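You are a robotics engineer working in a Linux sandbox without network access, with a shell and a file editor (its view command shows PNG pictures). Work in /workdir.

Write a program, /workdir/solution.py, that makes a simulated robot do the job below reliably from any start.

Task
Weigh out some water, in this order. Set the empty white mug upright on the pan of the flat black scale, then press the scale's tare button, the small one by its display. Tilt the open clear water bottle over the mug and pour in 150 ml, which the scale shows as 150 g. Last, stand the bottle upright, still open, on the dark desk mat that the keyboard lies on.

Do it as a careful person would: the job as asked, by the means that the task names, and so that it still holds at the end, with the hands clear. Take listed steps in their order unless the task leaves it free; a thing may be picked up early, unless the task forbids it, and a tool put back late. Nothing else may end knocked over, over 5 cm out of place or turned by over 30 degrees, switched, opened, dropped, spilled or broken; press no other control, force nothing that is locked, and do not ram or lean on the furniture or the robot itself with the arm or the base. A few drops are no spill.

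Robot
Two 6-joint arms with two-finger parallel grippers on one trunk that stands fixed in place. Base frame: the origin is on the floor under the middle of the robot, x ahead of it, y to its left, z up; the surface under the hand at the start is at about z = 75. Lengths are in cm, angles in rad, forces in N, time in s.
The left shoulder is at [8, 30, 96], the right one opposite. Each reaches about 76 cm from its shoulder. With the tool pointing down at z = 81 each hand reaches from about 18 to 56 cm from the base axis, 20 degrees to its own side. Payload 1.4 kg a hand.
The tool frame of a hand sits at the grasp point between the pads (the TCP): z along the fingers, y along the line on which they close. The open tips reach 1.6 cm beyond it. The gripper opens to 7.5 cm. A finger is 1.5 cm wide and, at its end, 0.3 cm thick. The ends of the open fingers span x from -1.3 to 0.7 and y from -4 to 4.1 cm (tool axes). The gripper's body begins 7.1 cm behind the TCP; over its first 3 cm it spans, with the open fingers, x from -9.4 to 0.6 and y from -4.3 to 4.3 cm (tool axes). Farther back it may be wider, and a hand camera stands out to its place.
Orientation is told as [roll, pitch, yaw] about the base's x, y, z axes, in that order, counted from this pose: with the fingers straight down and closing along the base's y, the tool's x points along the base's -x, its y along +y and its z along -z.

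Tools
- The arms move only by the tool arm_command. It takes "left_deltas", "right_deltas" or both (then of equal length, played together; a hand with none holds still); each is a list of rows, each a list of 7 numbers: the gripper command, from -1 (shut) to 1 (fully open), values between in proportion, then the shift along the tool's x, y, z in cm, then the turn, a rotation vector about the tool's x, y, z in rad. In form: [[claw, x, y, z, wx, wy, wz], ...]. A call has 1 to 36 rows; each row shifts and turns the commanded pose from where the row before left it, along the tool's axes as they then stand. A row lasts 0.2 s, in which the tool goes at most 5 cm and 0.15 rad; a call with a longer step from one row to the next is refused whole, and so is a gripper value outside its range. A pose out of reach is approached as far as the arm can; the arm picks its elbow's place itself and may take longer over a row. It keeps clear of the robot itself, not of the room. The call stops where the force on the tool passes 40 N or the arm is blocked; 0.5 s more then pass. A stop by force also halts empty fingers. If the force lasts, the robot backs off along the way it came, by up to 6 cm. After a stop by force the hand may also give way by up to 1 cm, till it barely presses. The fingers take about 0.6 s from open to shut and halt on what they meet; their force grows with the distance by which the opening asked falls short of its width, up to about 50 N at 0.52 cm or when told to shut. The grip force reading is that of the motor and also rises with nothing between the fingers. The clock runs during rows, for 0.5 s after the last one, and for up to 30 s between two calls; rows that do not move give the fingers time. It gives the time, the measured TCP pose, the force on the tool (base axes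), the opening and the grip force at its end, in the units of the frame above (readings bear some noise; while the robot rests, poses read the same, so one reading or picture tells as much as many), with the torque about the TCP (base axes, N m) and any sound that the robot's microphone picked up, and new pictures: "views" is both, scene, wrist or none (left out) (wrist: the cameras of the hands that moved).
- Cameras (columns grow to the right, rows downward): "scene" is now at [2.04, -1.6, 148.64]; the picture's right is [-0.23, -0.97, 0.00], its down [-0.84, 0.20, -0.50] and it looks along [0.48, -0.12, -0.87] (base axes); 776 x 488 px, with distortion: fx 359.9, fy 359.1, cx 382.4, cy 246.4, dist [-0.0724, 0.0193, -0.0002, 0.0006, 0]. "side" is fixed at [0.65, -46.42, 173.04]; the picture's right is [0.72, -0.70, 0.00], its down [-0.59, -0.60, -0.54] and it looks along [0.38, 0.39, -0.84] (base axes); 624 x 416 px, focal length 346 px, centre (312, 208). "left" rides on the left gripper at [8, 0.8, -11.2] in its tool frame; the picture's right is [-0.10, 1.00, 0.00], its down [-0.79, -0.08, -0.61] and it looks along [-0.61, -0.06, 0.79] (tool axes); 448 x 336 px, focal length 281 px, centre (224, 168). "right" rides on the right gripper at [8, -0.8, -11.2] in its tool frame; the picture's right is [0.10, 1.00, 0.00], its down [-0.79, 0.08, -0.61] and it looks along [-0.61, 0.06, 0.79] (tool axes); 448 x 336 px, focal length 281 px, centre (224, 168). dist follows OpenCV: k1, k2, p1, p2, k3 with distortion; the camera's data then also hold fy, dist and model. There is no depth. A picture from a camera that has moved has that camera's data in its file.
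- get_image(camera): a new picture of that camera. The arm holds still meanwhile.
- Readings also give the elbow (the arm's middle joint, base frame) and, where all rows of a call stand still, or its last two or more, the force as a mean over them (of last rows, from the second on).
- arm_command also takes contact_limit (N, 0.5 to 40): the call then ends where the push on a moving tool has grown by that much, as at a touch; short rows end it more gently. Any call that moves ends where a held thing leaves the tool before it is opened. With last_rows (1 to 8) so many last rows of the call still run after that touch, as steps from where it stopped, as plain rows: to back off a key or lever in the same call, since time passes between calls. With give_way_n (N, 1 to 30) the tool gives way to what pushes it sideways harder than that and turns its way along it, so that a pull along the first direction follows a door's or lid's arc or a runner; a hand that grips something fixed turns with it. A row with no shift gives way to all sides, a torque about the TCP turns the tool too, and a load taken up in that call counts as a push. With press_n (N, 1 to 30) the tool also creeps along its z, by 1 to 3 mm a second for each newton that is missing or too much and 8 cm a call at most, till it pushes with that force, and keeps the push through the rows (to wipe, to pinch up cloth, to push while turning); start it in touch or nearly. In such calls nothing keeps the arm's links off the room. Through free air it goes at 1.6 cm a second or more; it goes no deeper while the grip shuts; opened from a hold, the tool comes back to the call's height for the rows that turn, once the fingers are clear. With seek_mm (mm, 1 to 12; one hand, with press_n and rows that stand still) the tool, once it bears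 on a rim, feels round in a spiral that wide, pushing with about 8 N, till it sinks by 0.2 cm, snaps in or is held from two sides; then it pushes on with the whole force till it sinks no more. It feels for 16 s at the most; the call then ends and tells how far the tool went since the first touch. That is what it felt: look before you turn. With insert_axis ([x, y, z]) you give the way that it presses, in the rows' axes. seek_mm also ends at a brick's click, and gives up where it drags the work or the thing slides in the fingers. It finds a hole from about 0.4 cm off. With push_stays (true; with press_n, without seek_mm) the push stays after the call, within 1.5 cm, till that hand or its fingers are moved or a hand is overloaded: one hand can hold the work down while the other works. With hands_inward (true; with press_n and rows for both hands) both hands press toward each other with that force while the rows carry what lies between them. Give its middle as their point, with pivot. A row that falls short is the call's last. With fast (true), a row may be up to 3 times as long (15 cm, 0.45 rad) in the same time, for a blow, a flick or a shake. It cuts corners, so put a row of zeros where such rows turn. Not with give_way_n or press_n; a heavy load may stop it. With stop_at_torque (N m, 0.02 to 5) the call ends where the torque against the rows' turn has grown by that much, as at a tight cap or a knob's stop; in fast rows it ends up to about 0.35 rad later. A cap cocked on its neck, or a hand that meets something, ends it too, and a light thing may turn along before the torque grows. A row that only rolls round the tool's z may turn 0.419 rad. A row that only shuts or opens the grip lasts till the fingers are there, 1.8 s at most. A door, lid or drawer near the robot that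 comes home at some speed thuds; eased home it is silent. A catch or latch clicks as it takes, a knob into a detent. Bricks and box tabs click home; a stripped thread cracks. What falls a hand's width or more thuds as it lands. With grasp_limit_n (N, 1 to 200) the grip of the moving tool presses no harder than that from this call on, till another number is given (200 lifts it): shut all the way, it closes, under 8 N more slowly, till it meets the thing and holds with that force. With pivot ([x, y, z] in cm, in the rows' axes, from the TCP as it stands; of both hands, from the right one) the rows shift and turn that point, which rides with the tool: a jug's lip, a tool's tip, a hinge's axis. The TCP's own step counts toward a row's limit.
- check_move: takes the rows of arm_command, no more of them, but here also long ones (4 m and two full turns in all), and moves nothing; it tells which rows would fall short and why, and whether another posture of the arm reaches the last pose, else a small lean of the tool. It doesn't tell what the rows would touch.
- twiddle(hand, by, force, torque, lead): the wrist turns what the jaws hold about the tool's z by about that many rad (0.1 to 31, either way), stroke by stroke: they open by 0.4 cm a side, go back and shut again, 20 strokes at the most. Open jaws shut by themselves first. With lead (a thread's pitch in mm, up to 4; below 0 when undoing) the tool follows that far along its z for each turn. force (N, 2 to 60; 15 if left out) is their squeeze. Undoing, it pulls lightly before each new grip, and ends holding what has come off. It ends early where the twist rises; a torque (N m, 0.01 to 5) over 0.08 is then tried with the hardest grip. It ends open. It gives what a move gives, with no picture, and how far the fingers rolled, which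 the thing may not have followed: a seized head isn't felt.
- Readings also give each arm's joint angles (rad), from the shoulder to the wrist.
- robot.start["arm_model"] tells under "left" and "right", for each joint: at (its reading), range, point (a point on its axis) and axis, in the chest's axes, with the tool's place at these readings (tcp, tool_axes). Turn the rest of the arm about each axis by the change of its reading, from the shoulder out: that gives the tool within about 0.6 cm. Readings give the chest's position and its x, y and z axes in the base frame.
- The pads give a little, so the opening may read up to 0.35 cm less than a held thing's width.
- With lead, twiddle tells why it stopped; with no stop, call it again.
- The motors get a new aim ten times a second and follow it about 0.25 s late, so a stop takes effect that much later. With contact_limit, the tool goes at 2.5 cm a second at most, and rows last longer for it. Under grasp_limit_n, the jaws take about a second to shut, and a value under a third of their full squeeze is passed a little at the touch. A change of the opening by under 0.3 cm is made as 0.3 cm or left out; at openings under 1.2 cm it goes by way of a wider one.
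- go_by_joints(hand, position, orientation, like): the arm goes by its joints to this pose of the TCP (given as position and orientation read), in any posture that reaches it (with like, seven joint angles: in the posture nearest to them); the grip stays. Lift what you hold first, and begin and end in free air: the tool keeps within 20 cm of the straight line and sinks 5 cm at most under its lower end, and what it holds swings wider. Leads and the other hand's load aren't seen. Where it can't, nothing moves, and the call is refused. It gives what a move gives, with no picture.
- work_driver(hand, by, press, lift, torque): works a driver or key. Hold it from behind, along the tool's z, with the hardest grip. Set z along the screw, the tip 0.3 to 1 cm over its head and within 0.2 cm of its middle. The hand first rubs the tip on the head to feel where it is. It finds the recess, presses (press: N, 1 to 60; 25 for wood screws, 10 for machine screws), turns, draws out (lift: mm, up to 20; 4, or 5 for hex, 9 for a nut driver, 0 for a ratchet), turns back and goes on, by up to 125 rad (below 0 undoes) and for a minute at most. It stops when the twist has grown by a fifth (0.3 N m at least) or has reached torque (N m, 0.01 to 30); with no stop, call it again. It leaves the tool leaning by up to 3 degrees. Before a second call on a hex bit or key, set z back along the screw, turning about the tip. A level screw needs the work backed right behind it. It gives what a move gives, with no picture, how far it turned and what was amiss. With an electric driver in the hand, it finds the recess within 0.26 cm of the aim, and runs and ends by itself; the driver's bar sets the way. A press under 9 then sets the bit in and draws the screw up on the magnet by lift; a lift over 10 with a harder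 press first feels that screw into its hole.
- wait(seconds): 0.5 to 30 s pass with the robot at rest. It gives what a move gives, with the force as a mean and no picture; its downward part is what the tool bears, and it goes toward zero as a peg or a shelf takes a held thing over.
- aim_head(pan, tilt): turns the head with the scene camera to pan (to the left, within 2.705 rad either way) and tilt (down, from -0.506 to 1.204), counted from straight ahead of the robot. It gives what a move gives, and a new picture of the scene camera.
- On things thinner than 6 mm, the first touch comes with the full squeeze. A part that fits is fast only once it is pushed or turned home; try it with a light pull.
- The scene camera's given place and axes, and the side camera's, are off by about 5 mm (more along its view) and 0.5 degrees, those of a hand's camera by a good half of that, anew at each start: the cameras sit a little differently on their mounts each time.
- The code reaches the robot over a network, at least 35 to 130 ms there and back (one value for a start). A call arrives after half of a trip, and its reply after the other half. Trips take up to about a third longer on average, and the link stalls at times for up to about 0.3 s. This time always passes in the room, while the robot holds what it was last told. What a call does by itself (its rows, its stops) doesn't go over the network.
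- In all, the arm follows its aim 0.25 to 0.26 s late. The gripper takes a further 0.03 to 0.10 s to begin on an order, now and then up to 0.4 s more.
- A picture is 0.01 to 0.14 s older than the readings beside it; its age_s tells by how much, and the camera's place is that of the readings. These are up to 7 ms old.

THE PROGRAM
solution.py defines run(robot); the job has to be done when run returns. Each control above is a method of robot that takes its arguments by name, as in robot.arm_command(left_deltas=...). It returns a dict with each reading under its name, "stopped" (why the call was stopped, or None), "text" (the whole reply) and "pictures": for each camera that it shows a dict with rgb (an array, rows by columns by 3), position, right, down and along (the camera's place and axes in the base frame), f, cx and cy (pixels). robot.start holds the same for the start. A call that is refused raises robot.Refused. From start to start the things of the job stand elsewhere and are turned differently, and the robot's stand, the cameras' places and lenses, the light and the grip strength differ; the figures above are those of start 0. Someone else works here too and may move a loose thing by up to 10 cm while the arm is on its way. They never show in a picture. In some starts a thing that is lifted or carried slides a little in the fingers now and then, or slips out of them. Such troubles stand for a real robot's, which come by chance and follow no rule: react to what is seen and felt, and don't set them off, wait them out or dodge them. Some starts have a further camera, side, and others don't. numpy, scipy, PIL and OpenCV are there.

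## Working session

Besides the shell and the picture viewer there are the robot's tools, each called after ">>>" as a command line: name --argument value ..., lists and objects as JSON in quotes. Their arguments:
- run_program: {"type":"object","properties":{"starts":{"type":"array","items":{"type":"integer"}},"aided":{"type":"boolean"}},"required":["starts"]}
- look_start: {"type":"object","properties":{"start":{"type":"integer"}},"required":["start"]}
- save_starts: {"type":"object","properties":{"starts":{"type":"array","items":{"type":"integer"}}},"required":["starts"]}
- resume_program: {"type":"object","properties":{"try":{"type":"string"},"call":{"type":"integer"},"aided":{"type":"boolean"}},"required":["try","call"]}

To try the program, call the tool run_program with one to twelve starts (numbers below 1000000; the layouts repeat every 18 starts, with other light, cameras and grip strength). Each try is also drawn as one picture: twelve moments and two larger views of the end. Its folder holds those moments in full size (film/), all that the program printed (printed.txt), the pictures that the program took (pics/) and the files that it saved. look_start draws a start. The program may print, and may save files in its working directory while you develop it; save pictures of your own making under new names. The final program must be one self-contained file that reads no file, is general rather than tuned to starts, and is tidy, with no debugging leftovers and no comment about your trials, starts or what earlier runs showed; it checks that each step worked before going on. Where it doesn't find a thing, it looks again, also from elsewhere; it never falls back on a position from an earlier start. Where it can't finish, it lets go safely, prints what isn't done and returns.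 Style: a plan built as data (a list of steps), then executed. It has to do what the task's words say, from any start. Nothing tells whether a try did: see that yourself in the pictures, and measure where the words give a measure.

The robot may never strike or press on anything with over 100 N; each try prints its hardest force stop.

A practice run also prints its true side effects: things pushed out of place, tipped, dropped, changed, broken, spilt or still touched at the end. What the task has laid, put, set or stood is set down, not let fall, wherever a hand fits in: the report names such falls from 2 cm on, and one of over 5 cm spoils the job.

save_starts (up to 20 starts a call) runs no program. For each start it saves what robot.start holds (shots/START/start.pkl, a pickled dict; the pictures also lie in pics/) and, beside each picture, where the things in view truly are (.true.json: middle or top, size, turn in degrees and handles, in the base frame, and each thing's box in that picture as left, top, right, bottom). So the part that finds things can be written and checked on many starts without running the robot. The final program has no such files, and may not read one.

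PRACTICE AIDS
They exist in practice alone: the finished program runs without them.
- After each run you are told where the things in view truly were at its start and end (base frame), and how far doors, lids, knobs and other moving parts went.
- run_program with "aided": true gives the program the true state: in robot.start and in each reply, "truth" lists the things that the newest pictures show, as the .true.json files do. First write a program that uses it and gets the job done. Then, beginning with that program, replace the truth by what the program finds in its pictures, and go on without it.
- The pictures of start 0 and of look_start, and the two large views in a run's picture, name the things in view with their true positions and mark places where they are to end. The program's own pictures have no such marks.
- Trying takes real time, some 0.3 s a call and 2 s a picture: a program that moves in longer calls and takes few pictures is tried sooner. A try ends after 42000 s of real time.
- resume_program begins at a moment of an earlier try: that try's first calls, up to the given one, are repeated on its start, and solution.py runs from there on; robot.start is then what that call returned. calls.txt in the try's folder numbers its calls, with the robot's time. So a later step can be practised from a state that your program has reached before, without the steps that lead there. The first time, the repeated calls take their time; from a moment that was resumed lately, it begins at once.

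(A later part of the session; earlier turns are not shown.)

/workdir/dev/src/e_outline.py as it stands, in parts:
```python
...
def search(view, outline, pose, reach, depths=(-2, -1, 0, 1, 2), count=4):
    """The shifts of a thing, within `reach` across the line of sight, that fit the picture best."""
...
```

View /workdir/dev/m1.png

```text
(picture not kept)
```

```bash
cd /workdir/dev; cat src/g_plan.py; cat devtools.py; cat t40.py
```

```text
# ---------------------------------------------------------------- choosing poses

CLUTTER_Z = DESK_Z + 1.8                    # top of the flat things that lie about
PINCH = np.array([-1.2, 0, -0.85])          # the point of the fingers that meets the mug's rim
TIP = np.array([-0.3, 0, 1.6])
PINCH_OPENING = 4.2
LIFT, HOVER = 4.0, 3.2                      # the bottle over the desk, and over the mat
TILTS = np.radians([0, 12, 24, 36, 48, 55, 62, 71, 80, 88, 96, 102])
SAFE_TILT = TILTS[6]                        # no water runs yet
FIELD_OF_VIEW = np.array([0.67, 0.53])      # half angles of a hand's camera


def merit(space, poses, roomy=3.0):
    """Ease of each row of poses: 1 or more if it is roomy, below 0 if it is not to be tried."""
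    poses = np.asarray(poses)
    q = space.arm.joints(poses).reshape(len(poses), -1, 6)
    value = (space.arm.slack(q.reshape(-1, 6)).reshape(q.shape[:2]).min(1) - MIN_SLACK) / 0.2
    for k in np.array_split(np.flatnonzero(value > 0), 1 + (value > 0).sum() * q.shape[1] // 50):
        if len(k):
            gap = space.clearance(q[k].reshape(-1, 6)).reshape(len(k), -1).min(1)
            value[k] = np.minimum(value[k], (gap - 0.15 * roomy) / (0.85 * roomy))
    return np.minimum(value, 1 + 0.1 * (value - 1))


def best_of(options, merits, costs=0.0):
    """The option that is easiest for its cost: (merit, option)."""
    k = int(np.argmax(np.where(merits > 0, merits - np.asarray(costs), -9)))
    return merits[k], options[k]


def ranked(options, merits, costs):
    """The options that may be tried, the easiest for its cost first: (its merit less its cost, option)."""
    worth = merits - np.asarray(costs)
    return [(worth[k], options[k]) for k in np.argsort(-worth, kind="stable") if merits[k] > 0]


def sight_gap(eye, points, balls):
    """By how much the lines of sight from `eye` to the points miss all of the balls."""
    lines, centres = np.asarray(points, float) - eye, balls[:, :3] - eye
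    along = np.clip(lines @ centres.T / (lines * lines).sum(-1)[..., None], 0, 1)
    return (np.linalg.norm(along[..., None] * lines[..., None, :] - centres, axis=-1) - balls[:, 3]).min(-1)


def in_sight(hand, poses, targets, opening):
    """For each pose of the hand: 1 if its camera sees all targets well past the fingers, below 0 if not."""
    cameras = np.asarray(poses) @ hand.camera
    seen = (targets - cameras[:, None, :3, 3]) @ cameras[:, :3, :3]
    border = (FIELD_OF_VIEW - abs(np.arctan2(seen[..., :2], seen[..., 2:]))).min((1, 2))
    past = sight_gap(hand.camera[:3, 3], apply(hand.camera, seen), hand_balls(opening)[:-4]).min(1) / 15
    return np.minimum(np.minimum(border, past) / 0.12, 1)


def circle(centre, radius, n=8):
    return centre + radius * Kinematics.ray(np.arange(n) * 2 * np.pi / n, np.full(n, np.pi / 2))


def display_corners(scale):
    return apply(scale, DISPLAY + np.array([(1, 1, 0), (1, -1, 0), (-1, -1, 0), (-1, 1, 0)]) * (*DISPLAY_SIZE, 0) / 2)


def bottle_columns(foot):
    return [(foot, BOTTLE_R, foot[2] + 15), (foot, 2.6, foot[2] + 17.5), (foot, 1.8, foot[2] + BOTTLE_H)]


def balls_in(pose, balls):
    """Balls of the base frame as the tool at `pose` sees them."""
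    return np.column_stack([apply(np.linalg.inv(pose), balls[:, :3]), balls[:, 3]])


@dataclass
class Mug:
    foot: np.ndarray
    handle: float

    @property
    def rim(self):
        return self.foot + MUG_H * UP

    @property
    def columns(self):
        return [(self.foot, MUG_R, self.rim[2]), (self.foot + 5.7 * heading(self.handle), 2.0, self.rim[2] - 0.5)]

    @property
    def balls(self):
        return np.array([[*(self.foot + h * UP), MUG_R] for h in (3.9, 7.0)]
                        + [[*(self.foot + 5.7 * heading(self.handle) + 5.5 * UP), 2.6]])


@dataclass
class MugGrip:
    """A pinch of the mug's wall from above, `side` round from its handle."""
    side: float
    facing: float
    dip: float

    def pose(self, mug, above=0.0):
        where = mug.handle + self.side
        rim = mug.rim + (MUG_R - 0.25) * heading(where)
        return tool_pose(tool_axes(where + self.facing, self.dip), PINCH, rim + above * UP)


def plan_mug_goal(space, grip, mug, scale):
    """How the mug is to stand on the pan, best with its handle away from the display: (merit, goal)."""
    spins = np.radians(np.arange(-120, 121, 15))
    goals = [Mug(scale[:3, 3], mug.handle + spin) for spin in spins]
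    aside = bearing(scale[:3, 0]) - 0.7
    merits = merit(space, [[grip.pose(goal, h) for h in (0, 6)] for goal in goals])
    costs = 0.08 * abs(spins) + 0.3 * np.maximum(abs(wrap(mug.handle + spins - aside)) - 0.8, 0)
    return best_of(goals, np.where(merits > 0, np.maximum(merits - costs, 0.01), -1))


def plan_pinch(space, mug, scale):
    """The best pinch for this arm to take the mug to the pan with: (merit, grip)."""
    grips = [MugGrip(*g) for g in itertools.product(np.radians(np.arange(60, 301, 15)), (-np.pi / 2, np.pi / 2),
                                                    np.radians([70, 82, 58, 48]))]
    picks = merit(space, [[g.pose(mug, h) for h in (0, 7)] for g in grips])
    puts = [plan_mug_goal(space, g, mug, scale)[0] if pick > 0 else -1 for g, pick in zip(grips, picks)]
    costs = [0.6 * abs(g.dip - 1.22) + 4 * max(0, 1 - g.dip) + 0.15 * max(0, 1.6 - abs(wrap(g.side))) for g in grips]
    return best_of(grips, np.minimum(picks, puts), costs)


def plan_press(hand, space, scale, tried):
    """The best axes, unlike those tried, for shut fingers on the button with the display in sight: (merit, axes)."""
    options = [tool_axes(yaw, dip) for yaw in all_round(10) for dip in np.radians([86, 78, 70, 60])]
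    poses = np.array([[tool_pose(axes, TIP, apply(scale, BUTTON) + h * UP) for h in (0, 2, 5)] for axes in options])
    sight = np.minimum(*(in_sight(hand, poses[:, k], display_corners(scale), 0) for k in (1, 2)))
    steep = unit((poses[:, 2] @ hand.camera)[:, :3, 3] - apply(scale, DISPLAY))[:, 2]
    alike = [max([0] + [axes[:, 1] @ other[:, 1] - 0.6 for other in tried]) for axes in options]
    costs = 0.5 * (1 - sight) + 2 * np.maximum(0.85 - steep, 0) + 3 * np.array(alike)
    return best_of(options, merit(space, poses, 2.5), costs)


@dataclass
class BottleGrip:
    """A grip round the bottle, `height` above its foot and `depth` behind the TCP, the fingers `dip` below the horizon.

    With no roll, the hand's camera is below the fingers."""
    dip: float
    height: float
    depth: float
    roll: float = 0.0

    def axes(self, yaw):
        return tool_axes(yaw, self.dip) @ turn(self.roll * UP)

    def point(self, height):
        """The point of the bottle's axis at this height, in the tool frame."""
        return self.axes(0)[2] * (height - self.height) - self.depth * UP

    def pose(self, foot, yaw):
        return tool_pose(self.axes(yaw), self.point(0), foot)

    @cached_property
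    def balls(self):
        heights = (3.2, 5.5, 8, 10.5, 13, 15, 16.7, 18.3, 20)
        return np.array([[*self.point(h), np.interp(h, *BOTTLE_SIDE) + 0.25 * (h > 4)] for h in heights])

    @cached_property
    def shape(self):
        return np.vstack([hand_balls(2 * BOTTLE_R), self.balls])


BOTTLE_GRIPS = [BottleGrip(np.radians(dip), *rest) for dip, *rest in
                ((21, 9.0, 1.0), (15, 10.3, 1.1), (28, 8.4, 0.5), (28, 8.2, 1.0, np.pi), (38, 8.6, 0.6, np.pi))]


@dataclass
class Approach:
    """The way of the open hand to a grip on the bottle, rising by `slope` as it backs off."""
    grip: BottleGrip
    yaw: float
    slope: float

    def pose(self, foot, back=0.0):
        return shifted(self.grip.pose(foot, self.yaw), back * (self.slope * UP - heading(self.yaw)))


def plan_approach(space, grip, foot, facing, step=5):
    """The best approach to a bottle that stands at `foot`: (merit, approach)."""
    options = [Approach(grip, yaw, slope) for yaw in all_round(step) for slope in (0.15, 0.5, 1.0)]
    poses = [[o.pose(foot, back) for back in (0, 2.5, 5, 8)] + [o.pose(foot + LIFT * UP)] for o in options]
    costs = [0.12 * abs(wrap(o.yaw - facing)) + 0.25 * o.slope for o in options]
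    return best_of(options, merit(space, poses, 2.5), costs)


def plan_stand(hand_space, load_space, grip, spots, rooms, here):
    """The best of the free spots on the mat to which the bottle can be carried: (spot, approach), or None."""
    costs = 0.25 * np.maximum(7.5 - rooms, 0) + 0.015 * np.linalg.norm(spots - here[:3, 3], axis=1)
    order = np.argsort(costs)[:40]
    merits, approaches = zip(*(plan_approach(hand_space, grip, spots[k], bearing(here[:3, 2]), 10) for k in order))
    for _, (spot, approach) in ranked(list(zip(spots[order], approaches)), np.array(merits), costs[order])[:12:3]:
        if plan_carry(load_space, here, approach.pose(spot + HOVER * UP)):
            return spot, approach
    return None


def mouth_track(grip, twist):
    """How far the mouth stays back from the middle of the mug's rim, and above it, at each of TILTS."""
    track = []
    for tilt in TILTS:
        back = np.interp(np.degrees(tilt), (0, 48, 64), (13, 1.5, 0.8))
        axes = turn((0, tilt, 0)) @ grip.axes(twist)
        centres, radii = (grip.shape[:, :3] - grip.point(BOTTLE_H)) @ axes.T - (back, 0, 0), grip.shape[:, 3]
        side = np.maximum(np.linalg.norm(centres[:, :2], axis=1) - MUG_R, 0)
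        reach = radii + (2.6 if tilt <= SAFE_TILT else 1.2)
        over_mug = (np.sqrt(np.maximum(reach ** 2 - side ** 2, 0)) - centres[:, 2])[side < reach]
        over_pan = radii + 2.8 - MUG_H - centres[:, 2]
        track.append((back, max(*over_mug, *over_pan)))
    return np.array(track)


@dataclass
class Pour:
    """The bottle tips towards `toward`; upright, the fingers point `twist` round from there."""
    grip: BottleGrip
    toward: float
    twist: float
    track: np.ndarray

    def mouth(self, rim, tilt):
        back, above = (np.interp(tilt, TILTS, values) for values in self.track.T)
        return rim - back * heading(self.toward) + above * UP

    def pose(self, rim, tilt):
        axes = turn(tilt * heading(self.toward + np.pi / 2)) @ self.grip.axes(self.toward + self.twist)
        return tool_pose(axes, self.grip.point(BOTTLE_H), self.mouth(rim, tilt))

    def resembles(self, other):
        return (self.grip.roll == other.grip.roll and abs(wrap(self.toward - other.toward)) < 0.35
                and abs(self.twist - other.twist) < 0.6)


def plan_pours(arm, grip, mug, scale):
    """Ways to tip the bottle, ranked: best with its mouth low, its weight on a finger and the display left free."""
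    tracks = {twist: mouth_track(grip, twist) for twist in np.radians([35, 45, 60, 75, 90, -35, -45, -60, -75, -90])}
    options = [Pour(grip, toward, *item) for toward in all_round(7.5) for item in tracks.items()]
    poses = [[o.pose(mug.rim, tilt) for tilt in TILTS] for o in options]
    merits = np.minimum(merit(Space(arm, grip.shape, mug.columns, floor=CLUTTER_Z), poses, 1.2),
                        merit(Space(arm, grip.shape, floor=DESK_Z), poses))
    sideways = np.array([np.cos(o.toward - bearing(scale[:3, 0])) for o in options])
    pivoting = (1.5 if grip.roll else 0.5) * np.cos([o.twist for o in options])
    costs = 0.7 * np.maximum(sideways + 0.2, 0) + pivoting + [0.12 * o.track[7:10, 1].mean() for o in options]
    return ranked(options, merits, costs)


def plan_watch(hand, columns, scale, mug, pour, pourer):
    """Poses, the best first, from which the free hand sees the display and the bottle's mouth over the mug."""
    rng, n = np.random.default_rng(1), 50000
    display = apply(scale, DISPLAY)
    rings = [apply(pour.pose(mug.rim, tilt), pour.grip.point(RING_H)) for tilt in (SAFE_TILT, TILTS[8])]
    targets = np.array([*display_corners(scale), mug.rim, *rings])
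    away, elevation = rng.uniform(20, 38, n), rng.uniform(*np.radians([42, 80]), n)
    eyes = display + away[:, None] * Kinematics.ray(rng.uniform(-np.pi, np.pi, n), np.pi / 2 - elevation)
    along = unit(unit(targets[2:6] - eyes[:, None]).mean(1) + rng.normal(0, 0.2, (n, 3)))
    right = unit(np.cross(UP, along))
    right = unit(right + np.tan(rng.uniform(-1.2, 1.2, (n, 1))) * np.cross(along, right))
    cameras = np.tile(np.eye(4), (n, 1, 1))
    cameras[:, :3, :3], cameras[:, :3, 3] = np.stack([right, np.cross(along, right), along], -1), eyes
    poses = cameras @ np.linalg.inv(hand.camera)
    sight = np.concatenate([in_sight(hand, part, targets, 7.5) for part in np.array_split(poses, n // 500)])
    cost = 0.04 * away + 0.05 * np.maximum(away - 32, 0) + 2.5 * np.maximum(abs(elevation - np.radians(64)) - 0.2, 0)
    cost += np.maximum(0.55 - abs(unit(rings[0] - eyes) @ heading(pour.toward)), 0)
    keep = np.flatnonzero((sight > 0.15) & (hand.arm.slack(hand.arm.joints(poses)) > 0.12))
    keep = keep[np.argsort((cost - sight)[keep])[:1500]]
    if not len(keep):
        return []
    poses, eyes, sight, cost = poses[keep], eyes[keep], sight[keep], cost[keep]

    tipped = [pour.pose(mug.rim, tilt) for tilt in np.radians([0, 25, 50, 70, 90])]
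    space = Space(hand.arm, hand_balls(7.5), columns, pourer.arm.sweep(tipped, pour.grip.shape), CLUTTER_Z)
    ease = merit(space, poses[:, None], 4.5)
    centres, radii = pourer.arm.balls(pourer.arm.joints(tipped[2:]), pour.grip.shape)
    blocks = np.column_stack([centres[:, :-5].reshape(-1, 3), np.tile(radii[:-5] - 0.6, 3)])
    gaps = np.array([min(*sight_gap(eye, targets, blocks), *sight_gap(eye, targets[:4], mug.balls)) for eye in eyes])
    score = np.minimum.reduce([sight, ease, gaps / 1.5]) - cost
    return [poses[k] for k in np.argsort(-score) if ease[k] > 0.25 and gaps[k] > 0]

# ---- development only
import pickle, sys, time, traceback
np.set_printoptions(precision=2,suppress=True,linewidth=200)
_log=open('log.txt','w'); _n=[0]; _S={}
def log(*a): print(*a,file=_log,flush=True)
def _stack(): return '/'.join(f.name for f in traceback.extract_stack()[:-2] if f.filename==__file__ and not f.name.startswith('_') and f.name not in('run','<listcomp>','<lambda>','call','send','follow','move','look'))
_call=Rig.call
def _logged(self,tool,**k):
    _S['rig']=self; r=_call(self,tool,**k); _n[0]+=1
    if r.get('pictures'):
        d={a:b for a,b in self.reading.items() if a not in('arm_model',)}; d['tag']=_stack(); _S['shot']=d
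        pickle.dump(d,open(f"shot_{_n[0]:03d}_{'_'.join(r['pictures'])}.pkl",'wb'))
    if tool=='arm_command':
        h=self.hands['left' if 'left_deltas' in k else 'right']
        log(f"#{_n[0]} t{self.reading['time_s']:.1f} {_stack()} {h.name[0]} n{len(k[h.name+'_deltas'])}",h.pose[:3,3],'F',h.read('wrist_force'),'w',h.width,h.read('grasp_force'),r.get('stopped') or '')
    if 'reach' in r['text'] or 'sound' in r['text'] or 'heard' in r['text']:
        log('   TEXT',[l for l in r['text'].split('\n') if not any(l.startswith(p) for p in('left_','right_','chest','time','head','left joints','right joints'))])
    return r
Rig.call=_logged
def true(name):
    for t in _S['rig'].reading.get('truth',[]):
        if t['name']==name: return t
_locate=locate
def locate(view,outline,pose,*a,**k):
    f,q=_locate(view,outline,pose,*a,**k)
    if a[1:2]==(HELD_SPREAD,): pickle.dump((outline.__name__,pose,f,q),open(f'held_{_n[0]:03d}.pkl','wb')); _S.update(q=q)
    elif outline is not mug_shadow and view.play!=5:
        s,r=difference(pose,f); log(f'#{_n[0]}    locate {outline.__name__} q {q:.2f} at',f[:3,3],'d',(f-pose)[:3,3],'rot',np.degrees(r).round(1))
        pickle.dump((outline.__name__,pose,f,q),open(f'fit_{_n[0]:03d}_{outline.__name__}.pkl','wb'))
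    return f,q
_read=Reader.read
def _r(self,view,e):
    v=_read(self,view,e); t=true('water bottle'); log(f'#{_n[0]}    READ',v,'exp',round(e),'true tilt',t and t['tilt']); return v
Reader.read=_r
_rec=Job.recognise
def _recog(self,views):
    m=_rec(self,views); log('FOUND missing',m,'scale',None if self.scale is None else (self.scale[:3,3],round(np.degrees(bearing(self.scale[:3,0])))),'mug',self.mug,'bottle',self.bottle); return m
Job.recognise=_recog
for _f in ('find_standing','find_flat'):
    def _w(*a,_g=globals()[_f],**k):
        R=_g(*a,**k); r=R[0] if isinstance(R,list) else R; log('   ',_g.__name__,a[1].__name__,len(a[0]),r[0] if r[0].ndim==1 else r[0][:3,3],round(r[1],2)); return R
    globals()[_f]=_w
_nudge=Spout.nudge
def _nd(self,*s):
    b=self.bottle; log('      NUDGE t',self.hand.rig.reading['time_s'],'cmd',np.degrees(self.tilt).round(2),'meas',self.hand_tilt.round(2),'step',np.degrees(s).round(2),'miss',self.miss(),'off',self.offset); _nudge(self,*s)
Spout.nudge=_nd
_run=run
def run(robot):
    try: _run(robot)
    except Exception: log(traceback.format_exc()); print("FAILED",traceback.format_exc()[-420:])
_let=Job.let_go
def _lg(self): log('TROUBLE',traceback.format_exc().strip().split('\n')[-1]); _let(self)
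Job.let_go=_lg
_reg=Hold.regard
def _rg(self):
    _reg(self); S=self.slide; log(f'#{_n[0]}    SLIDE {self.kind.name} q {_S["q"]:.2f}',S[:3,3],np.degrees(Rotation.from_matrix(S[:3,:3]).as_rotvec()).round(1),'seat',apply(self.seat,9*UP))
Hold.regard=_rg
import os as _os
_init=Rig.__init__
def _ini(self,robot):
    _init(self,robot)
    if 1000<=int(_os.getcwd().split('start')[-1])<2000: self.room_cameras=['scene']
Rig.__init__=_ini
# true mouth over the rim, from the watcher's picture re-posed on the true mug and panel
from lib import *
def mouths(run):
    s=int(run.split('start')[1]); scale=layout(s%18)[0]; out=[]; C=None
    for f in sorted(glob.glob(f'/workdir/runs/{run}/fit_*_ring_outline.pkl')):
        n=int(os.path.basename(f)[4:7]); d=shot(run,n); cam=os.path.basename(glob.glob(f'/workdir/runs/{run}/shot_{n:03d}_*')[0])[9:-4]
        _,exp,found,q=pickle.load(open(f,'rb')); t,m=tp(d,'water bottle'),tp(d,'mug')
        if not t or not m or q<.5: continue
        v=view_of(d,cam); foot=at_height(np.array(m['centre'])-1.9*heading(np.radians(m['yaw'])),76.8)
        if tp(d,'parts scale tare button'):
            pass
        def both(eye):
            L=[Line(apply(scale,l.points),l.tone,l.contrast,l.width) for l in panel_outline(apply(np.linalg.inv(scale),eye))]
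            return L+[Line(l.points+foot,l.tone,l.contrast,l.width) for l in mug_outline(eye-foot)]
        if C is None or np.linalg.norm(C[0]-v.eye)>.1:
            P,qq=locate(v,both,np.eye(4),4.0); P=refine(v,both,P,SPREAD); C=v.eye,P,qq
        Pi=np.linalg.inv(C[1]); eye=apply(Pi,v.eye); ray=unit(apply(Pi,apply(found,RING_H*UP))-eye)
        c=np.array(t['centre']); a=np.radians(t['tilt']); tw=bearing(exp[:3,2])
        B=tw+np.radians(np.arange(-25,25,.2)); ax=np.column_stack([np.sin(a)*np.cos(B),np.sin(a)*np.sin(B),np.cos(a)+0*B]); R=c+(RING_H-10.65)*ax
        gap=np.linalg.norm(np.cross(R-eye,ray),axis=1); k=np.argmin(gap+.5*abs(B-tw))
        e=c+10.65*ax[k]-foot-MUG_H*UP; h=heading(B[k]); l=heading(B[k]+np.pi/2)
        out.append((t['tilt'],e@h,e@l,e[2],gap[k],C[2],np.degrees(B[k]-tw),ray@h,ray@l,ray[2]))
    return np.array(out)
if __name__=='__main__':
  for run in sorted(os.path.basename(r) for p in sys.argv[1:] for r in glob.glob(f'/workdir/runs/{p}*')):
    o=mouths(run)
    if len(o)<5: print(run,'-'); continue
    o=o[2:]; mid=o[o[:,0]>=o[:,0].max()-9]; a=mid[:3].mean(0); b=mid[-3:].mean(0)
    print(run.ljust(14),f'{a[0]:.0f}: {a[1]:5.1f} {a[2]:5.1f} {a[3]:4.1f} | {b[0]:.0f}: {b[1]:5.1f} {b[2]:5.1f} {b[3]:4.1f} | gap {mid[:,4].mean():.1f} q {b[5]:.2f} dyaw {b[6]:3.0f} ray',b[7:].round(1),flush=True)
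```

```bash
cd /workdir/dev; ls ../runs | tr '\n' ' '; echo; cat lib.py; time python3 t40.py 01 2>&1 | tail -60
```

```text
002_start10 004_start1 005_start4 006_start1 007_start1 008_start1 009_start1 009_start4 010_start0 010_start10 010_start2 010_start3 010_start5 010_start6 011_start0 012_start0 012_start11 012_start2 012_start7 012_start8 012_start9 013_start11 014_start11 014_start12 014_start13 014_start14 014_start15 014_start16 014_start17 015_start37 015_start39 015_start40 015_start41 015_start42 015_start46 016_start46 016_start64 016_start82 017_start1000 017_start1001 017_start64 017_start82 019_start100 019_start1000 019_start64 019_start82 020_start200 020_start201 020_start202 020_start203 020_start204 020_start205 020_start206 020_start207 020_start208 020_start209 020_start210 020_start211 021_start210 022_start212 022_start213 022_start214 022_start215 022_start216 022_start217 022_start218 022_start219 022_start220 022_start221 022_start222 022_start223 
import glob as _g
for _f in sorted(_g.glob('/workdir/dev/src/*.py')): exec(compile(open(_f).read(),_f,'exec'))
import geo
np.set_printoptions(precision=2,suppress=True,linewidth=200)
import pickle, glob, os, sys, time
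def shots(run,cam=None):
    out=[]
    for f in sorted(glob.glob(f'/workdir/runs/{run}/shot_*.pkl')):
        d=pickle.load(open(f,'rb')); d['file']=f
        if cam is None or cam in d['pictures']: out.append(d)
    return out
def tile(ims,cols,out='m1.png'):
    ims=[np.dstack([i]*3) if i.ndim==2 else i for i in ims]
    h=max(i.shape[0] for i in ims); w=max(i.shape[1] for i in ims); rows=(len(ims)+cols-1)//cols
    M=np.zeros((rows*h,cols*w,3),np.uint8)
    for k,i in enumerate(ims): M[k//cols*h:k//cols*h+i.shape[0],k%cols*w:k%cols*w+i.shape[1]]=i
    cv2.imwrite('/workdir/dev/'+out,M[...,::-1])
def plane(view,o,a,b,ra,rb,k,grid=True,gamma=.7):
    A,B=np.meshgrid(np.arange(*ra,1/k),np.arange(*rb,1/k)); im=cv2.remap(view.rgb,view.project(np.array(o)+A[...,None]*a+B[...,None]*b).astype(np.float32),None,cv2.INTER_CUBIC)
    im=(255*(im/255.)**gamma).astype(np.uint8)
    if grid:
        for i in range(int(np.ceil(ra[0])),int(ra[1])+1):
            for j in range(int(np.ceil(rb[0])),int(rb[1])+1):
                cv2.circle(im,(int(round((i-ra[0])*k)),int(round((j-rb[0])*k))),2 if i%5==0 and j%5==0 else 0,(255,0,0) if i or j else (0,255,0),-1)
    return im

_rig=[]
def view_of(d,cam):
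    "View of a saved shot or start, with the robot's balls"
    if not _rig: _rig.append(Rig(type('F',(),{'start':geo.start(1)})))
    rig=_rig[0]; rig.reading.update({k:v for k,v in d.items() if k!='pictures'})
    return View(cam,d['pictures'][cam],rig.balls())
def layout(s):
    T=geo.truth(s); t=T['parts scale pan']; scale=frame(turn(UP*np.radians(t['yaw']+90)),t['top'])
    def c(n): return at_height(T[n]['centre'],75) if n in T else None
    return scale,(Mug(c('mug')-1.9*heading(np.radians(T['mug']['yaw'])),np.radians(T['mug']['yaw'])) if 'mug' in T else None),c('water bottle')
def overlay(view,outline,pose,k=2,box=None,gamma=.75):
    im=cv2.resize((255*(view.rgb/255.)**gamma).astype(np.uint8),None,fx=k,fy=k,interpolation=cv2.INTER_CUBIC); U=[]
    for o,P in zip(*((outline,pose) if isinstance(outline,list) else ([outline],[pose]))):
        for l in o(apply(np.linalg.inv(P),view.eye)):
            X=apply(P,l.points); u=view.project(X); U.append(u)
            for p,s in zip((u+.5)*k-.5,view.shows(X)): cv2.circle(im,(int(round(p[0])),int(round(p[1]))),1,(255,0,0) if s else (0,0,255),-1)
    if box:
        c=(np.vstack(U).min(0)+np.vstack(U).max(0))/2*k; im=cv2.getRectSubPix(im,box,(float(round(c[0])+.5),float(round(c[1])+.5)))
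    return im

def tp(d,n):
    for t in d.get('truth',[]):
        if t['name']==n: return t
def shot(run,n): return pickle.load(open(glob.glob(f'/workdir/runs/{run}/shot_{n:03d}_*.pkl')[0],'rb'))
010_start0 -
010_start10    61:  -1.3  -0.1  7.8 | 64:  -1.2  -0.1  7.0 | gap 0.3 q 0.76 dyaw   0 ray [-0.5 -0.8 -0.4]
010_start2 -
010_start3     79:  -0.8   0.0  4.2 | 86:  -0.6  -0.1  3.7 | gap 0.1 q 0.86 dyaw  -3 ray [-0.8  0.5 -0.4]
010_start5     86:  -0.5  -0.1  3.6 | 86:  -0.5  -0.1  3.6 | gap 0.3 q 0.89 dyaw  -4 ray [-0.9  0.  -0.5]
010_start6     79:  -0.9   0.1  4.2 | 85:  -0.9  -0.1  3.7 | gap 0.1 q 0.78 dyaw  -2 ray [-0.8  0.4 -0.5]
011_start0 -
012_start0 -
012_start11    75:  -1.7   0.5  3.9 | 81:  -1.7   0.7  3.6 | gap 0.2 q 0.58 dyaw  -6 ray [-0.7  0.7 -0.2]
012_start2     80:  -0.8  -0.8  4.0 | 85:  -0.8  -0.8  4.0 | gap 0.1 q 0.68 dyaw  -2 ray [-0.6  0.8 -0.2]
012_start7     80:  -1.1   0.5  3.9 | 85:  -1.1   0.6  3.8 | gap 0.3 q 0.58 dyaw  -2 ray [-0.4  0.9 -0.2]
012_start8     79:  -0.6   0.2  4.2 | 83:  -0.8  -0.1  4.0 | gap 0.2 q 0.58 dyaw  -5 ray [-0.5  0.9 -0.2]
012_start9 -
013_start11 -
014_start11    79:  -1.2  -0.1  7.7 | 83:  -1.5  -0.1  7.6 | gap 0.4 q 0.67 dyaw  -5 ray [-0.9 -0.3 -0.2]
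014_start12    79:  -1.2   0.5  7.2 | 86:  -1.4   0.2  7.4 | gap 0.3 q 0.78 dyaw  -1 ray [-1.   0.1 -0.2]
014_start13    79:  -0.9   0.2  4.7 | 86:  -0.8   0.3  4.4 | gap 0.2 q 0.95 dyaw  -4 ray [-0.9 -0.1 -0.4]
014_start14    80:  -0.7   0.0  7.9 | 83:  -1.3   0.1  7.7 | gap 0.5 q 0.66 dyaw   6 ray [-1.   0.  -0.3]
014_start15    80:  -0.9   0.3  8.0 | 84:  -1.1  -0.1  7.1 | gap 0.5 q 0.84 dyaw   0 ray [-0.9 -0.1 -0.4]
014_start16    80:  -0.1   0.5  7.8 | 86:  -0.5  -0.1  7.6 | gap 0.3 q 0.40 dyaw  -9 ray [-0.9 -0.3 -0.2]
014_start17    80:  -1.2  -0.1  7.6 | 83:  -1.3  -0.1  7.5 | gap 0.3 q 0.64 dyaw  -8 ray [-1.  -0.2 -0.2]
015_start37    79:  -0.6  -0.5  7.5 | 86:  -0.5  -0.3  7.5 | gap 0.3 q 0.60 dyaw  -1 ray [-1.  0. -0.]
015_start39    79:  -0.4   0.4  7.6 | 83:  -1.1   0.2  7.4 | gap 0.2 q 0.79 dyaw  -2 ray [-1.   0.  -0.2]
015_start40    79:  -1.0   0.2  7.8 | 86:  -1.0  -0.1  7.5 | gap 0.3 q 0.58 dyaw  -4 ray [-0.9 -0.2 -0.2]
015_start41    79:  -0.1  -1.2  4.8 | 83:  -0.3  -0.7  5.1 | gap 0.2 q 0.71 dyaw  -5 ray [-0.6  0.7 -0.3]
015_start42    79:  -0.6  -0.6  7.8 | 85:  -0.9  -0.8  7.3 | gap 0.5 q 0.81 dyaw  -6 ray [-1.  -0.1 -0.3]
015_start46 -
016_start46    63:  -2.0  -0.2  7.2 | 66:  -1.9  -0.3  6.4 | gap 0.3 q 0.73 dyaw  -4 ray [-0.9  0.3 -0.3]
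016_start64 -
016_start82    79:  -1.3  -0.3  5.0 | 86:  -1.4  -0.5  4.1 | gap 0.3 q 0.75 dyaw  -0 ray [-0.8 -0.6 -0.3]
017_start1000  54:  -2.6  -1.9  7.4 | 54:  -2.6  -1.9  7.4 | gap 0.2 q 0.81 dyaw -19 ray [-0.9 -0.3 -0.4]
017_start1001  79:  -1.4   0.3  7.5 | 86:  -1.6   0.2  7.5 | gap 0.5 q 0.75 dyaw  -4 ray [-1.  -0.1 -0.2]
017_start64    80:   0.5   0.8  5.8 | 83:   1.4   1.8  6.1 | gap 0.3 q 0.60 dyaw   8 ray [-0.8 -0.5 -0.3]
017_start82 -
019_start100   79:  -1.5  -0.2  5.6 | 84:  -0.7   0.0  4.8 | gap 0.3 q 0.70 dyaw   2 ray [-0.8 -0.5 -0.3]
019_start1000  79:  -1.3  -0.3  5.4 | 84:   0.7   1.6  5.8 | gap 0.3 q 0.69 dyaw  10 ray [-0.8 -0.5 -0.3]
019_start64    80:  -0.2  -0.6  4.6 | 86:  -1.6   0.3  4.4 | gap 0.3 q 0.57 dyaw  -0 ray [-0.9  0.3 -0.3]
019_start82    80:  -1.5   0.2  4.7 | 86:  -1.2   0.1  4.3 | gap 0.3 q 0.69 dyaw  -3 ray [-0.7  0.7 -0.3]
real	0m20.793s
user	0m17.597s
sys	0m1.186s
```

```bash
cd /workdir/dev; cat src/e_outline.py; sed -n 1,80p src/a_head.py
```

```text
# ---------------------------------------------------------------- outlines of things

# How far a thing may be from where it is expected: cm along and rad about each axis.
SPREAD = (2, 2, 2, 0.06, 0.06, 0.06)
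PANEL_SPREAD = (2, 2, 2, 0.06, 0.06, 0.12)
LEVEL_SPREAD = (2, 2, 0.05, 0.002, 0.002, 0.2)
HELD_SPREAD = (2, 0.2, 2, 0.02, 0.2, 0.02)      # in the tool frame, between the pads


@dataclass
class Line:
    """A line on a thing: an edge with more of `tone` on its left, or a stripe of `width`."""
    points: np.ndarray
    tone: str
    contrast: float
    width: float = 0.0
    either_side: bool = False

    def trace(self, view, points):
        """Where these points of it show, its left-hand normals there, and the pixels to a cm."""
        pixels = view.project(points)
        along = unit(np.gradient(pixels, axis=-2) + 1e-9)
        return pixels, along[..., ::-1] * (1, -1), view.focal[0] / np.maximum(view.depth(points), 2)

    def response(self, view, pixels, normals, scale, blur):
        """How much these pixels look like the line; 1 is as it should be."""
        image = view.tones[self.tone]
        across = normals * np.maximum(self.width * scale + 0.5 * blur, blur)[..., None]
        left, right = sample(image, pixels + across), sample(image, pixels - across)
        if self.width:
            return (sample(image, pixels) - np.maximum(left, right)) / self.contrast
        return (abs(left - right) if self.either_side else left - right) / self.contrast


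def arc(radius, z, middle, half, n):
    angles = np.asarray(middle)[..., None] + np.asarray(half)[..., None] * np.linspace(-1 + 1 / n, 1 - 1 / n, n)
    return np.stack([radius * np.cos(angles), radius * np.sin(angles), z + 0 * angles], -1)


def flanks(radius, low, high, facing, half, n):
    """The two sides of an upright cylinder as they show."""
    heights = np.linspace(low, high, n)[:, None] * UP
    return arc(radius, 0, facing + half, 0, 1) + heights, arc(radius, 0, facing - half, 0, 1) + heights[::-1]


def near_side(eye, radius):
    """Middle and half width of the part of an upright cylinder that faces the eye."""
    return np.arctan2(eye[..., 1], eye[..., 0]), np.arccos(np.minimum(radius / np.hypot(eye[..., 0], eye[..., 1]), 1))


def mug_shadow(eye, n=7):
    facing, half = near_side(eye, MUG_R)
    rounds = arc(MUG_R, MUG_H - 0.2, facing + np.pi, np.pi - half, 2 * n), arc(MUG_R - 0.15, 0.2, facing, half, n)
    return [Line(points, "light", 0.5) for points in (*rounds, *flanks(MUG_R, 1, MUG_H - 1, facing, half, n))]


def mug_outline(eye):
    facing, half = near_side(eye, MUG_R)
    return [*mug_shadow(eye, 10), Line(arc(MUG_R - 0.5, MUG_H - 0.1, facing, -np.pi, 36), "light", 0.15),
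            Line(arc(MUG_R - 0.05, MUG_H - 0.2, facing, half, 14), "light", 0.12)]


def ring_outline(eye):
    facing, _ = near_side(eye, RING_R)
    return [Line(arc(RING_R, RING_H, facing, 1.7, 14), "yellow", 0.12, 0.6),
            Line(arc(RING_R - 0.15, RING_H, facing + np.pi, 1.4, 4), "yellow", 0.12, 0.6)]


def label_outline(eye):
    facing, half = near_side(eye, LABEL_R)
    low, high = LABEL
    sides = flanks(LABEL_R, low + 0.8, high - 0.3, facing, half, 7)
    return [Line(arc(LABEL_R, low, facing, 0.9 * half, 14), "green", 0.22),
            Line(arc(LABEL_R, high, facing, -0.9 * half, 10), "light", 0.25),
            *(Line(p, "green", 0.2) for p in flanks(LABEL_R, low + 0.1, low + 0.35, facing, half, 3)),
            *(Line(p, "light", 0.35, either_side=True) for p in sides)]


def bottle_outline(eye):
    return ring_outline(eye) + label_outline(eye)


def held_bottle_outline(eye):
    """The label from close by, where the thin green line along its top shows too."""
    facing, half = near_side(eye, LABEL_R)
    return [*label_outline(eye), Line(arc(LABEL_R, LABEL[1] + 0.1, facing, 0.85 * half, 10), "green", 0.1, 0.25)]


def segment(a, b, n):
    return np.linspace(a, b, 2 * n + 1)[1::2]


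def panel_outline(eye):
    """The scale's display and the T on its tare button."""
    corners = DISPLAY + np.array([(1, 1, 0), (-1, 1, 0), (-1, -1, 0), (1, -1, 0), (1, 1, 0)]) * (*DISPLAY_SIZE, 0) / 2
    sides = [Line(segment(a, b, n), "light", 0.6) for a, b, n in zip(corners, corners[1:], (7, 12, 7, 12))]
    strokes = ((0.36, -0.35, 0), (0.36, 0.35, 0)), ((0.2, 0, 0), (-0.45, 0, 0))
    return sides + [Line(BUTTON + segment(a, b, 4), "light", 0.4, 0.22) for a, b in strokes]


def scale_outline(eye):
    return [*panel_outline(eye), Line(LOGO + segment((0, -2, 0), (0, 2, 0), 8), "light", 0.3, 0.6)]


def likeness(view, lines, pose, shifts=((0, 0, 0),), blur=1.5):
    """For each shift of the thing: how well its lines show, and how much of them is in sight."""
    values, seen = [], []
    for line in lines:
        points = apply(pose, line.points) + np.asarray(shifts)[:, None]
        pixels, normals, scale = line.trace(view, points)
        values.append(np.clip(line.response(view, pixels, normals, scale, blur), -0.5, 1))
        seen.append(view.shows(points, pixels))
    values, seen = np.hstack(values), np.hstack(seen)
    return (values * seen).sum(1) / np.maximum(seen.sum(1), 1), seen.mean(1)


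def lines_of(outline, view, pose):
    return outline(apply(np.linalg.inv(pose), view.eye))


def search(view, outline, pose, reach, depths=(-2, -1, 0, 1, 2), count=4):
    """The shifts of a thing, within `reach` across the line of sight, that fit the picture best."""
    lines = lines_of(outline, view, pose)
    middle = apply(pose, np.vstack([line.points for line in lines]).mean(0))
    ray, step = unit(middle - view.eye), 3.5 * max(view.depth(middle), 8) / view.focal[0]
    right = unit(np.cross(view.pose[:3, 1], ray))
    ticks = np.arange(-(reach // step), reach // step + 1) * step
    grid = np.stack(np.meshgrid(ticks, ticks, depths, indexing="ij"), -1)
    shifts = grid.reshape(-1, 3) @ np.array([right, np.cross(ray, right), ray])
    value, seen = likeness(view, lines, pose, shifts, 3.0)
    score = ((value - 0.2) * seen - 0.01 * np.linalg.norm(shifts, axis=1)).reshape(grid.shape[:3])
    peaks = np.flatnonzero(score == ndimage.maximum_filter(score, 3))
    return shifts[peaks[np.argsort(-score.flat[peaks])[:count]]]


def refine(view, outline, pose, spread, shift=(0, 0, 0)):
    """Draw the lines onto the picture.  `spread` is how far `pose` may be off."""
    pivot = apply(pose, np.vstack([line.points for line in lines_of(outline, view, pose)]).mean(0))

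    def moved(x):
        return frame(turn(x[3:]), pivot + x[:3]) @ shifted(pose, -pivot)

    x, prior = np.concatenate([shift, np.zeros(3)]), np.diag(1 / np.square(spread))
    for reach in (6, 4, 3, 2):
        now, offsets, rows = moved(x), np.arange(-reach, reach + 0.1, 0.25)[:, None], []
        nudged = [moved(x + 1e-3 * axis) for axis in np.eye(6)]
        for line in lines_of(outline, view, now):
            points = apply(now, line.points)
            pixels, normals, scale = line.trace(view, points)
            response = line.response(view, pixels + offsets[..., None] * normals, normals, scale, 1.2)
            best = np.argmax(response * np.exp(-0.4 * (offsets / reach) ** 2), 0)
            weight = np.clip(response[best, np.arange(len(best))], 0, 1) * (abs(offsets[best, 0]) < reach)
            slopes = [((view.project(apply(p, line.points)) - pixels) * normals).sum(1) / 1e-3 for p in nudged]
            rows.append(np.column_stack([*slopes, offsets[best, 0], weight * view.shows(points, pixels)]))
        rows = np.vstack(rows)
        slopes, gaps, step = rows[:, :6], rows[:, 6], np.zeros(6)
        for _ in range(5):
            weights = 0.4 * rows[:, 7] / (1 + ((gaps - slopes @ step) / (0.35 * reach)) ** 2)
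            step = np.linalg.solve(slopes.T * weights @ slopes + prior, slopes.T @ (weights * gaps) - prior @ x)
        x = x + step
    return moved(x)


def fit_quality(view, outline, pose):
    """How well a thing shows at this pose, from 0 to 1."""
    value, seen = likeness(view, lines_of(outline, view, pose), pose)
    return float(value[0] * min(1, 0.4 + seen[0]) * (seen[0] > 0.25))


def locate(view, outline, pose, reach=4.0, spread=SPREAD, depths=(-2, -1, 0, 1, 2)):
    """Find a thing near `pose` in a close picture: (its pose, how well it shows)."""
    fits = [refine(view, outline, pose, spread, shift) for shift in search(view, outline, pose, reach, depths)]
    return max(((fit, fit_quality(view, outline, fit)) for fit in fits), key=lambda fit: fit[1])
"""Weigh out 150 g of water: mug onto the scale, tare, pour, bottle onto the desk mat.

Lengths are in cm and angles in rad.  Poses are 4 x 4 matrices in the robot's base frame.
"""
import itertools
from collections.abc import Callable
from contextlib import suppress
from dataclasses import dataclass, field
from functools import cache, cached_property, partial

import cv2
import numpy as np
from scipy import ndimage
from scipy.interpolate import CubicSpline
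from scipy.spatial.transform import Rotation

TARGET_G = 150
HANDS = ("left", "right")
UP = np.array([0.0, 0.0, 1.0])

# Sizes of the things of the job.
DESK_Z = 75.0
MUG_R, MUG_H = 3.9, 9.5
BOTTLE_R, BOTTLE_H = 3.2, 21.3
BOTTLE_SIDE = ((0, 13.6, 19.3, BOTTLE_H), (BOTTLE_R, BOTTLE_R, 1.3, 1.3))     # heights and radii
LABEL_R, LABEL = 3.05, (6.0, 11.05)         # the bottle's label, with its lower and upper edge
RING_R, RING_H = 1.38, 19.9                 # the yellow ring round its neck
SCALE_H = 1.8
MAT_SIZE, MAT_H = (32.2, 43.0), 0.3
KEY_PITCH, KEY_H = 1.8, 1.5
DISPLAY, DISPLAY_SIZE = np.array([-10.4, 0, 0]), (2.55, 6.2)     # from the middle of the pan
BUTTON, LOGO = np.array([-10.4, -5.5, 0.3]), np.array([7.2, 0, 0])


class Trouble(Exception):
    """A step did not work."""


SETBACK = (Trouble, ValueError, cv2.error)          # also a computation that fails on what the pictures gave


# ---------------------------------------------------------------- geometry

def unit(v):
    v = np.asarray(v, float)
    return v / np.linalg.norm(v, axis=-1, keepdims=True)


def wrap(angle):
    return (angle + np.pi) % (2 * np.pi) - np.pi


def all_round(step):
    """Bearings so many degrees apart."""
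    return np.radians(np.arange(-180, 180, step))


def heading(angle):
    return np.array([np.cos(angle), np.sin(angle), 0.0])


def bearing(v):
    return np.arctan2(v[1], v[0])


def at_height(p, z):
    return np.array([p[0], p[1], z], float)


def turn(rotvec):
    return Rotation.from_rotvec(rotvec).as_matrix()


def frame(axes=None, origin=(0, 0, 0)):
    pose = np.eye(4)
    if axes is not None:
        pose[:3, :3] = axes
    pose[:3, 3] = origin
    return pose
```

```bash
cd /workdir/dev; cat > zoom.py <<'EOF'
import sys, glob, os, re, numpy as np, cv2
run=glob.glob('/workdir/runs/%s'%sys.argv[1])[0]; a,b=int(sys.argv[2]),int(sys.argv[3]); st=int(sys.argv[4]) if len(sys.argv)>4 else 1
P=sorted(glob.glob(run+'/pics/*.png'))
wr=[p for p in P if re.search('_(left|right)',p)]
last=wr[-1].split('_')[-1]; other='right.png' if last=='left.png' else 'left.png'
W=[p for p in wr if p.endswith(other) and a<=int(os.path.basename(p)[:3])<=b]
tiles=[]
for p in W[::st]:
    im=cv2.resize(cv2.imread(p)[:170,20:340],None,fx=2,fy=2,interpolation=cv2.INTER_CUBIC); cv2.putText(im,os.path.basename(p),(4,330),0,.6,(0,255,255),2); tiles.append(im)
while len(tiles)%3: tiles.append(tiles[0]*0)
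cv2.imwrite('m1.png',np.vstack([np.hstack(tiles[i:i+3]) for i in range(0,len(tiles),3)]))
EOF
python3 zoom.py 022_start222 175 200
```

```text
(no output)
```

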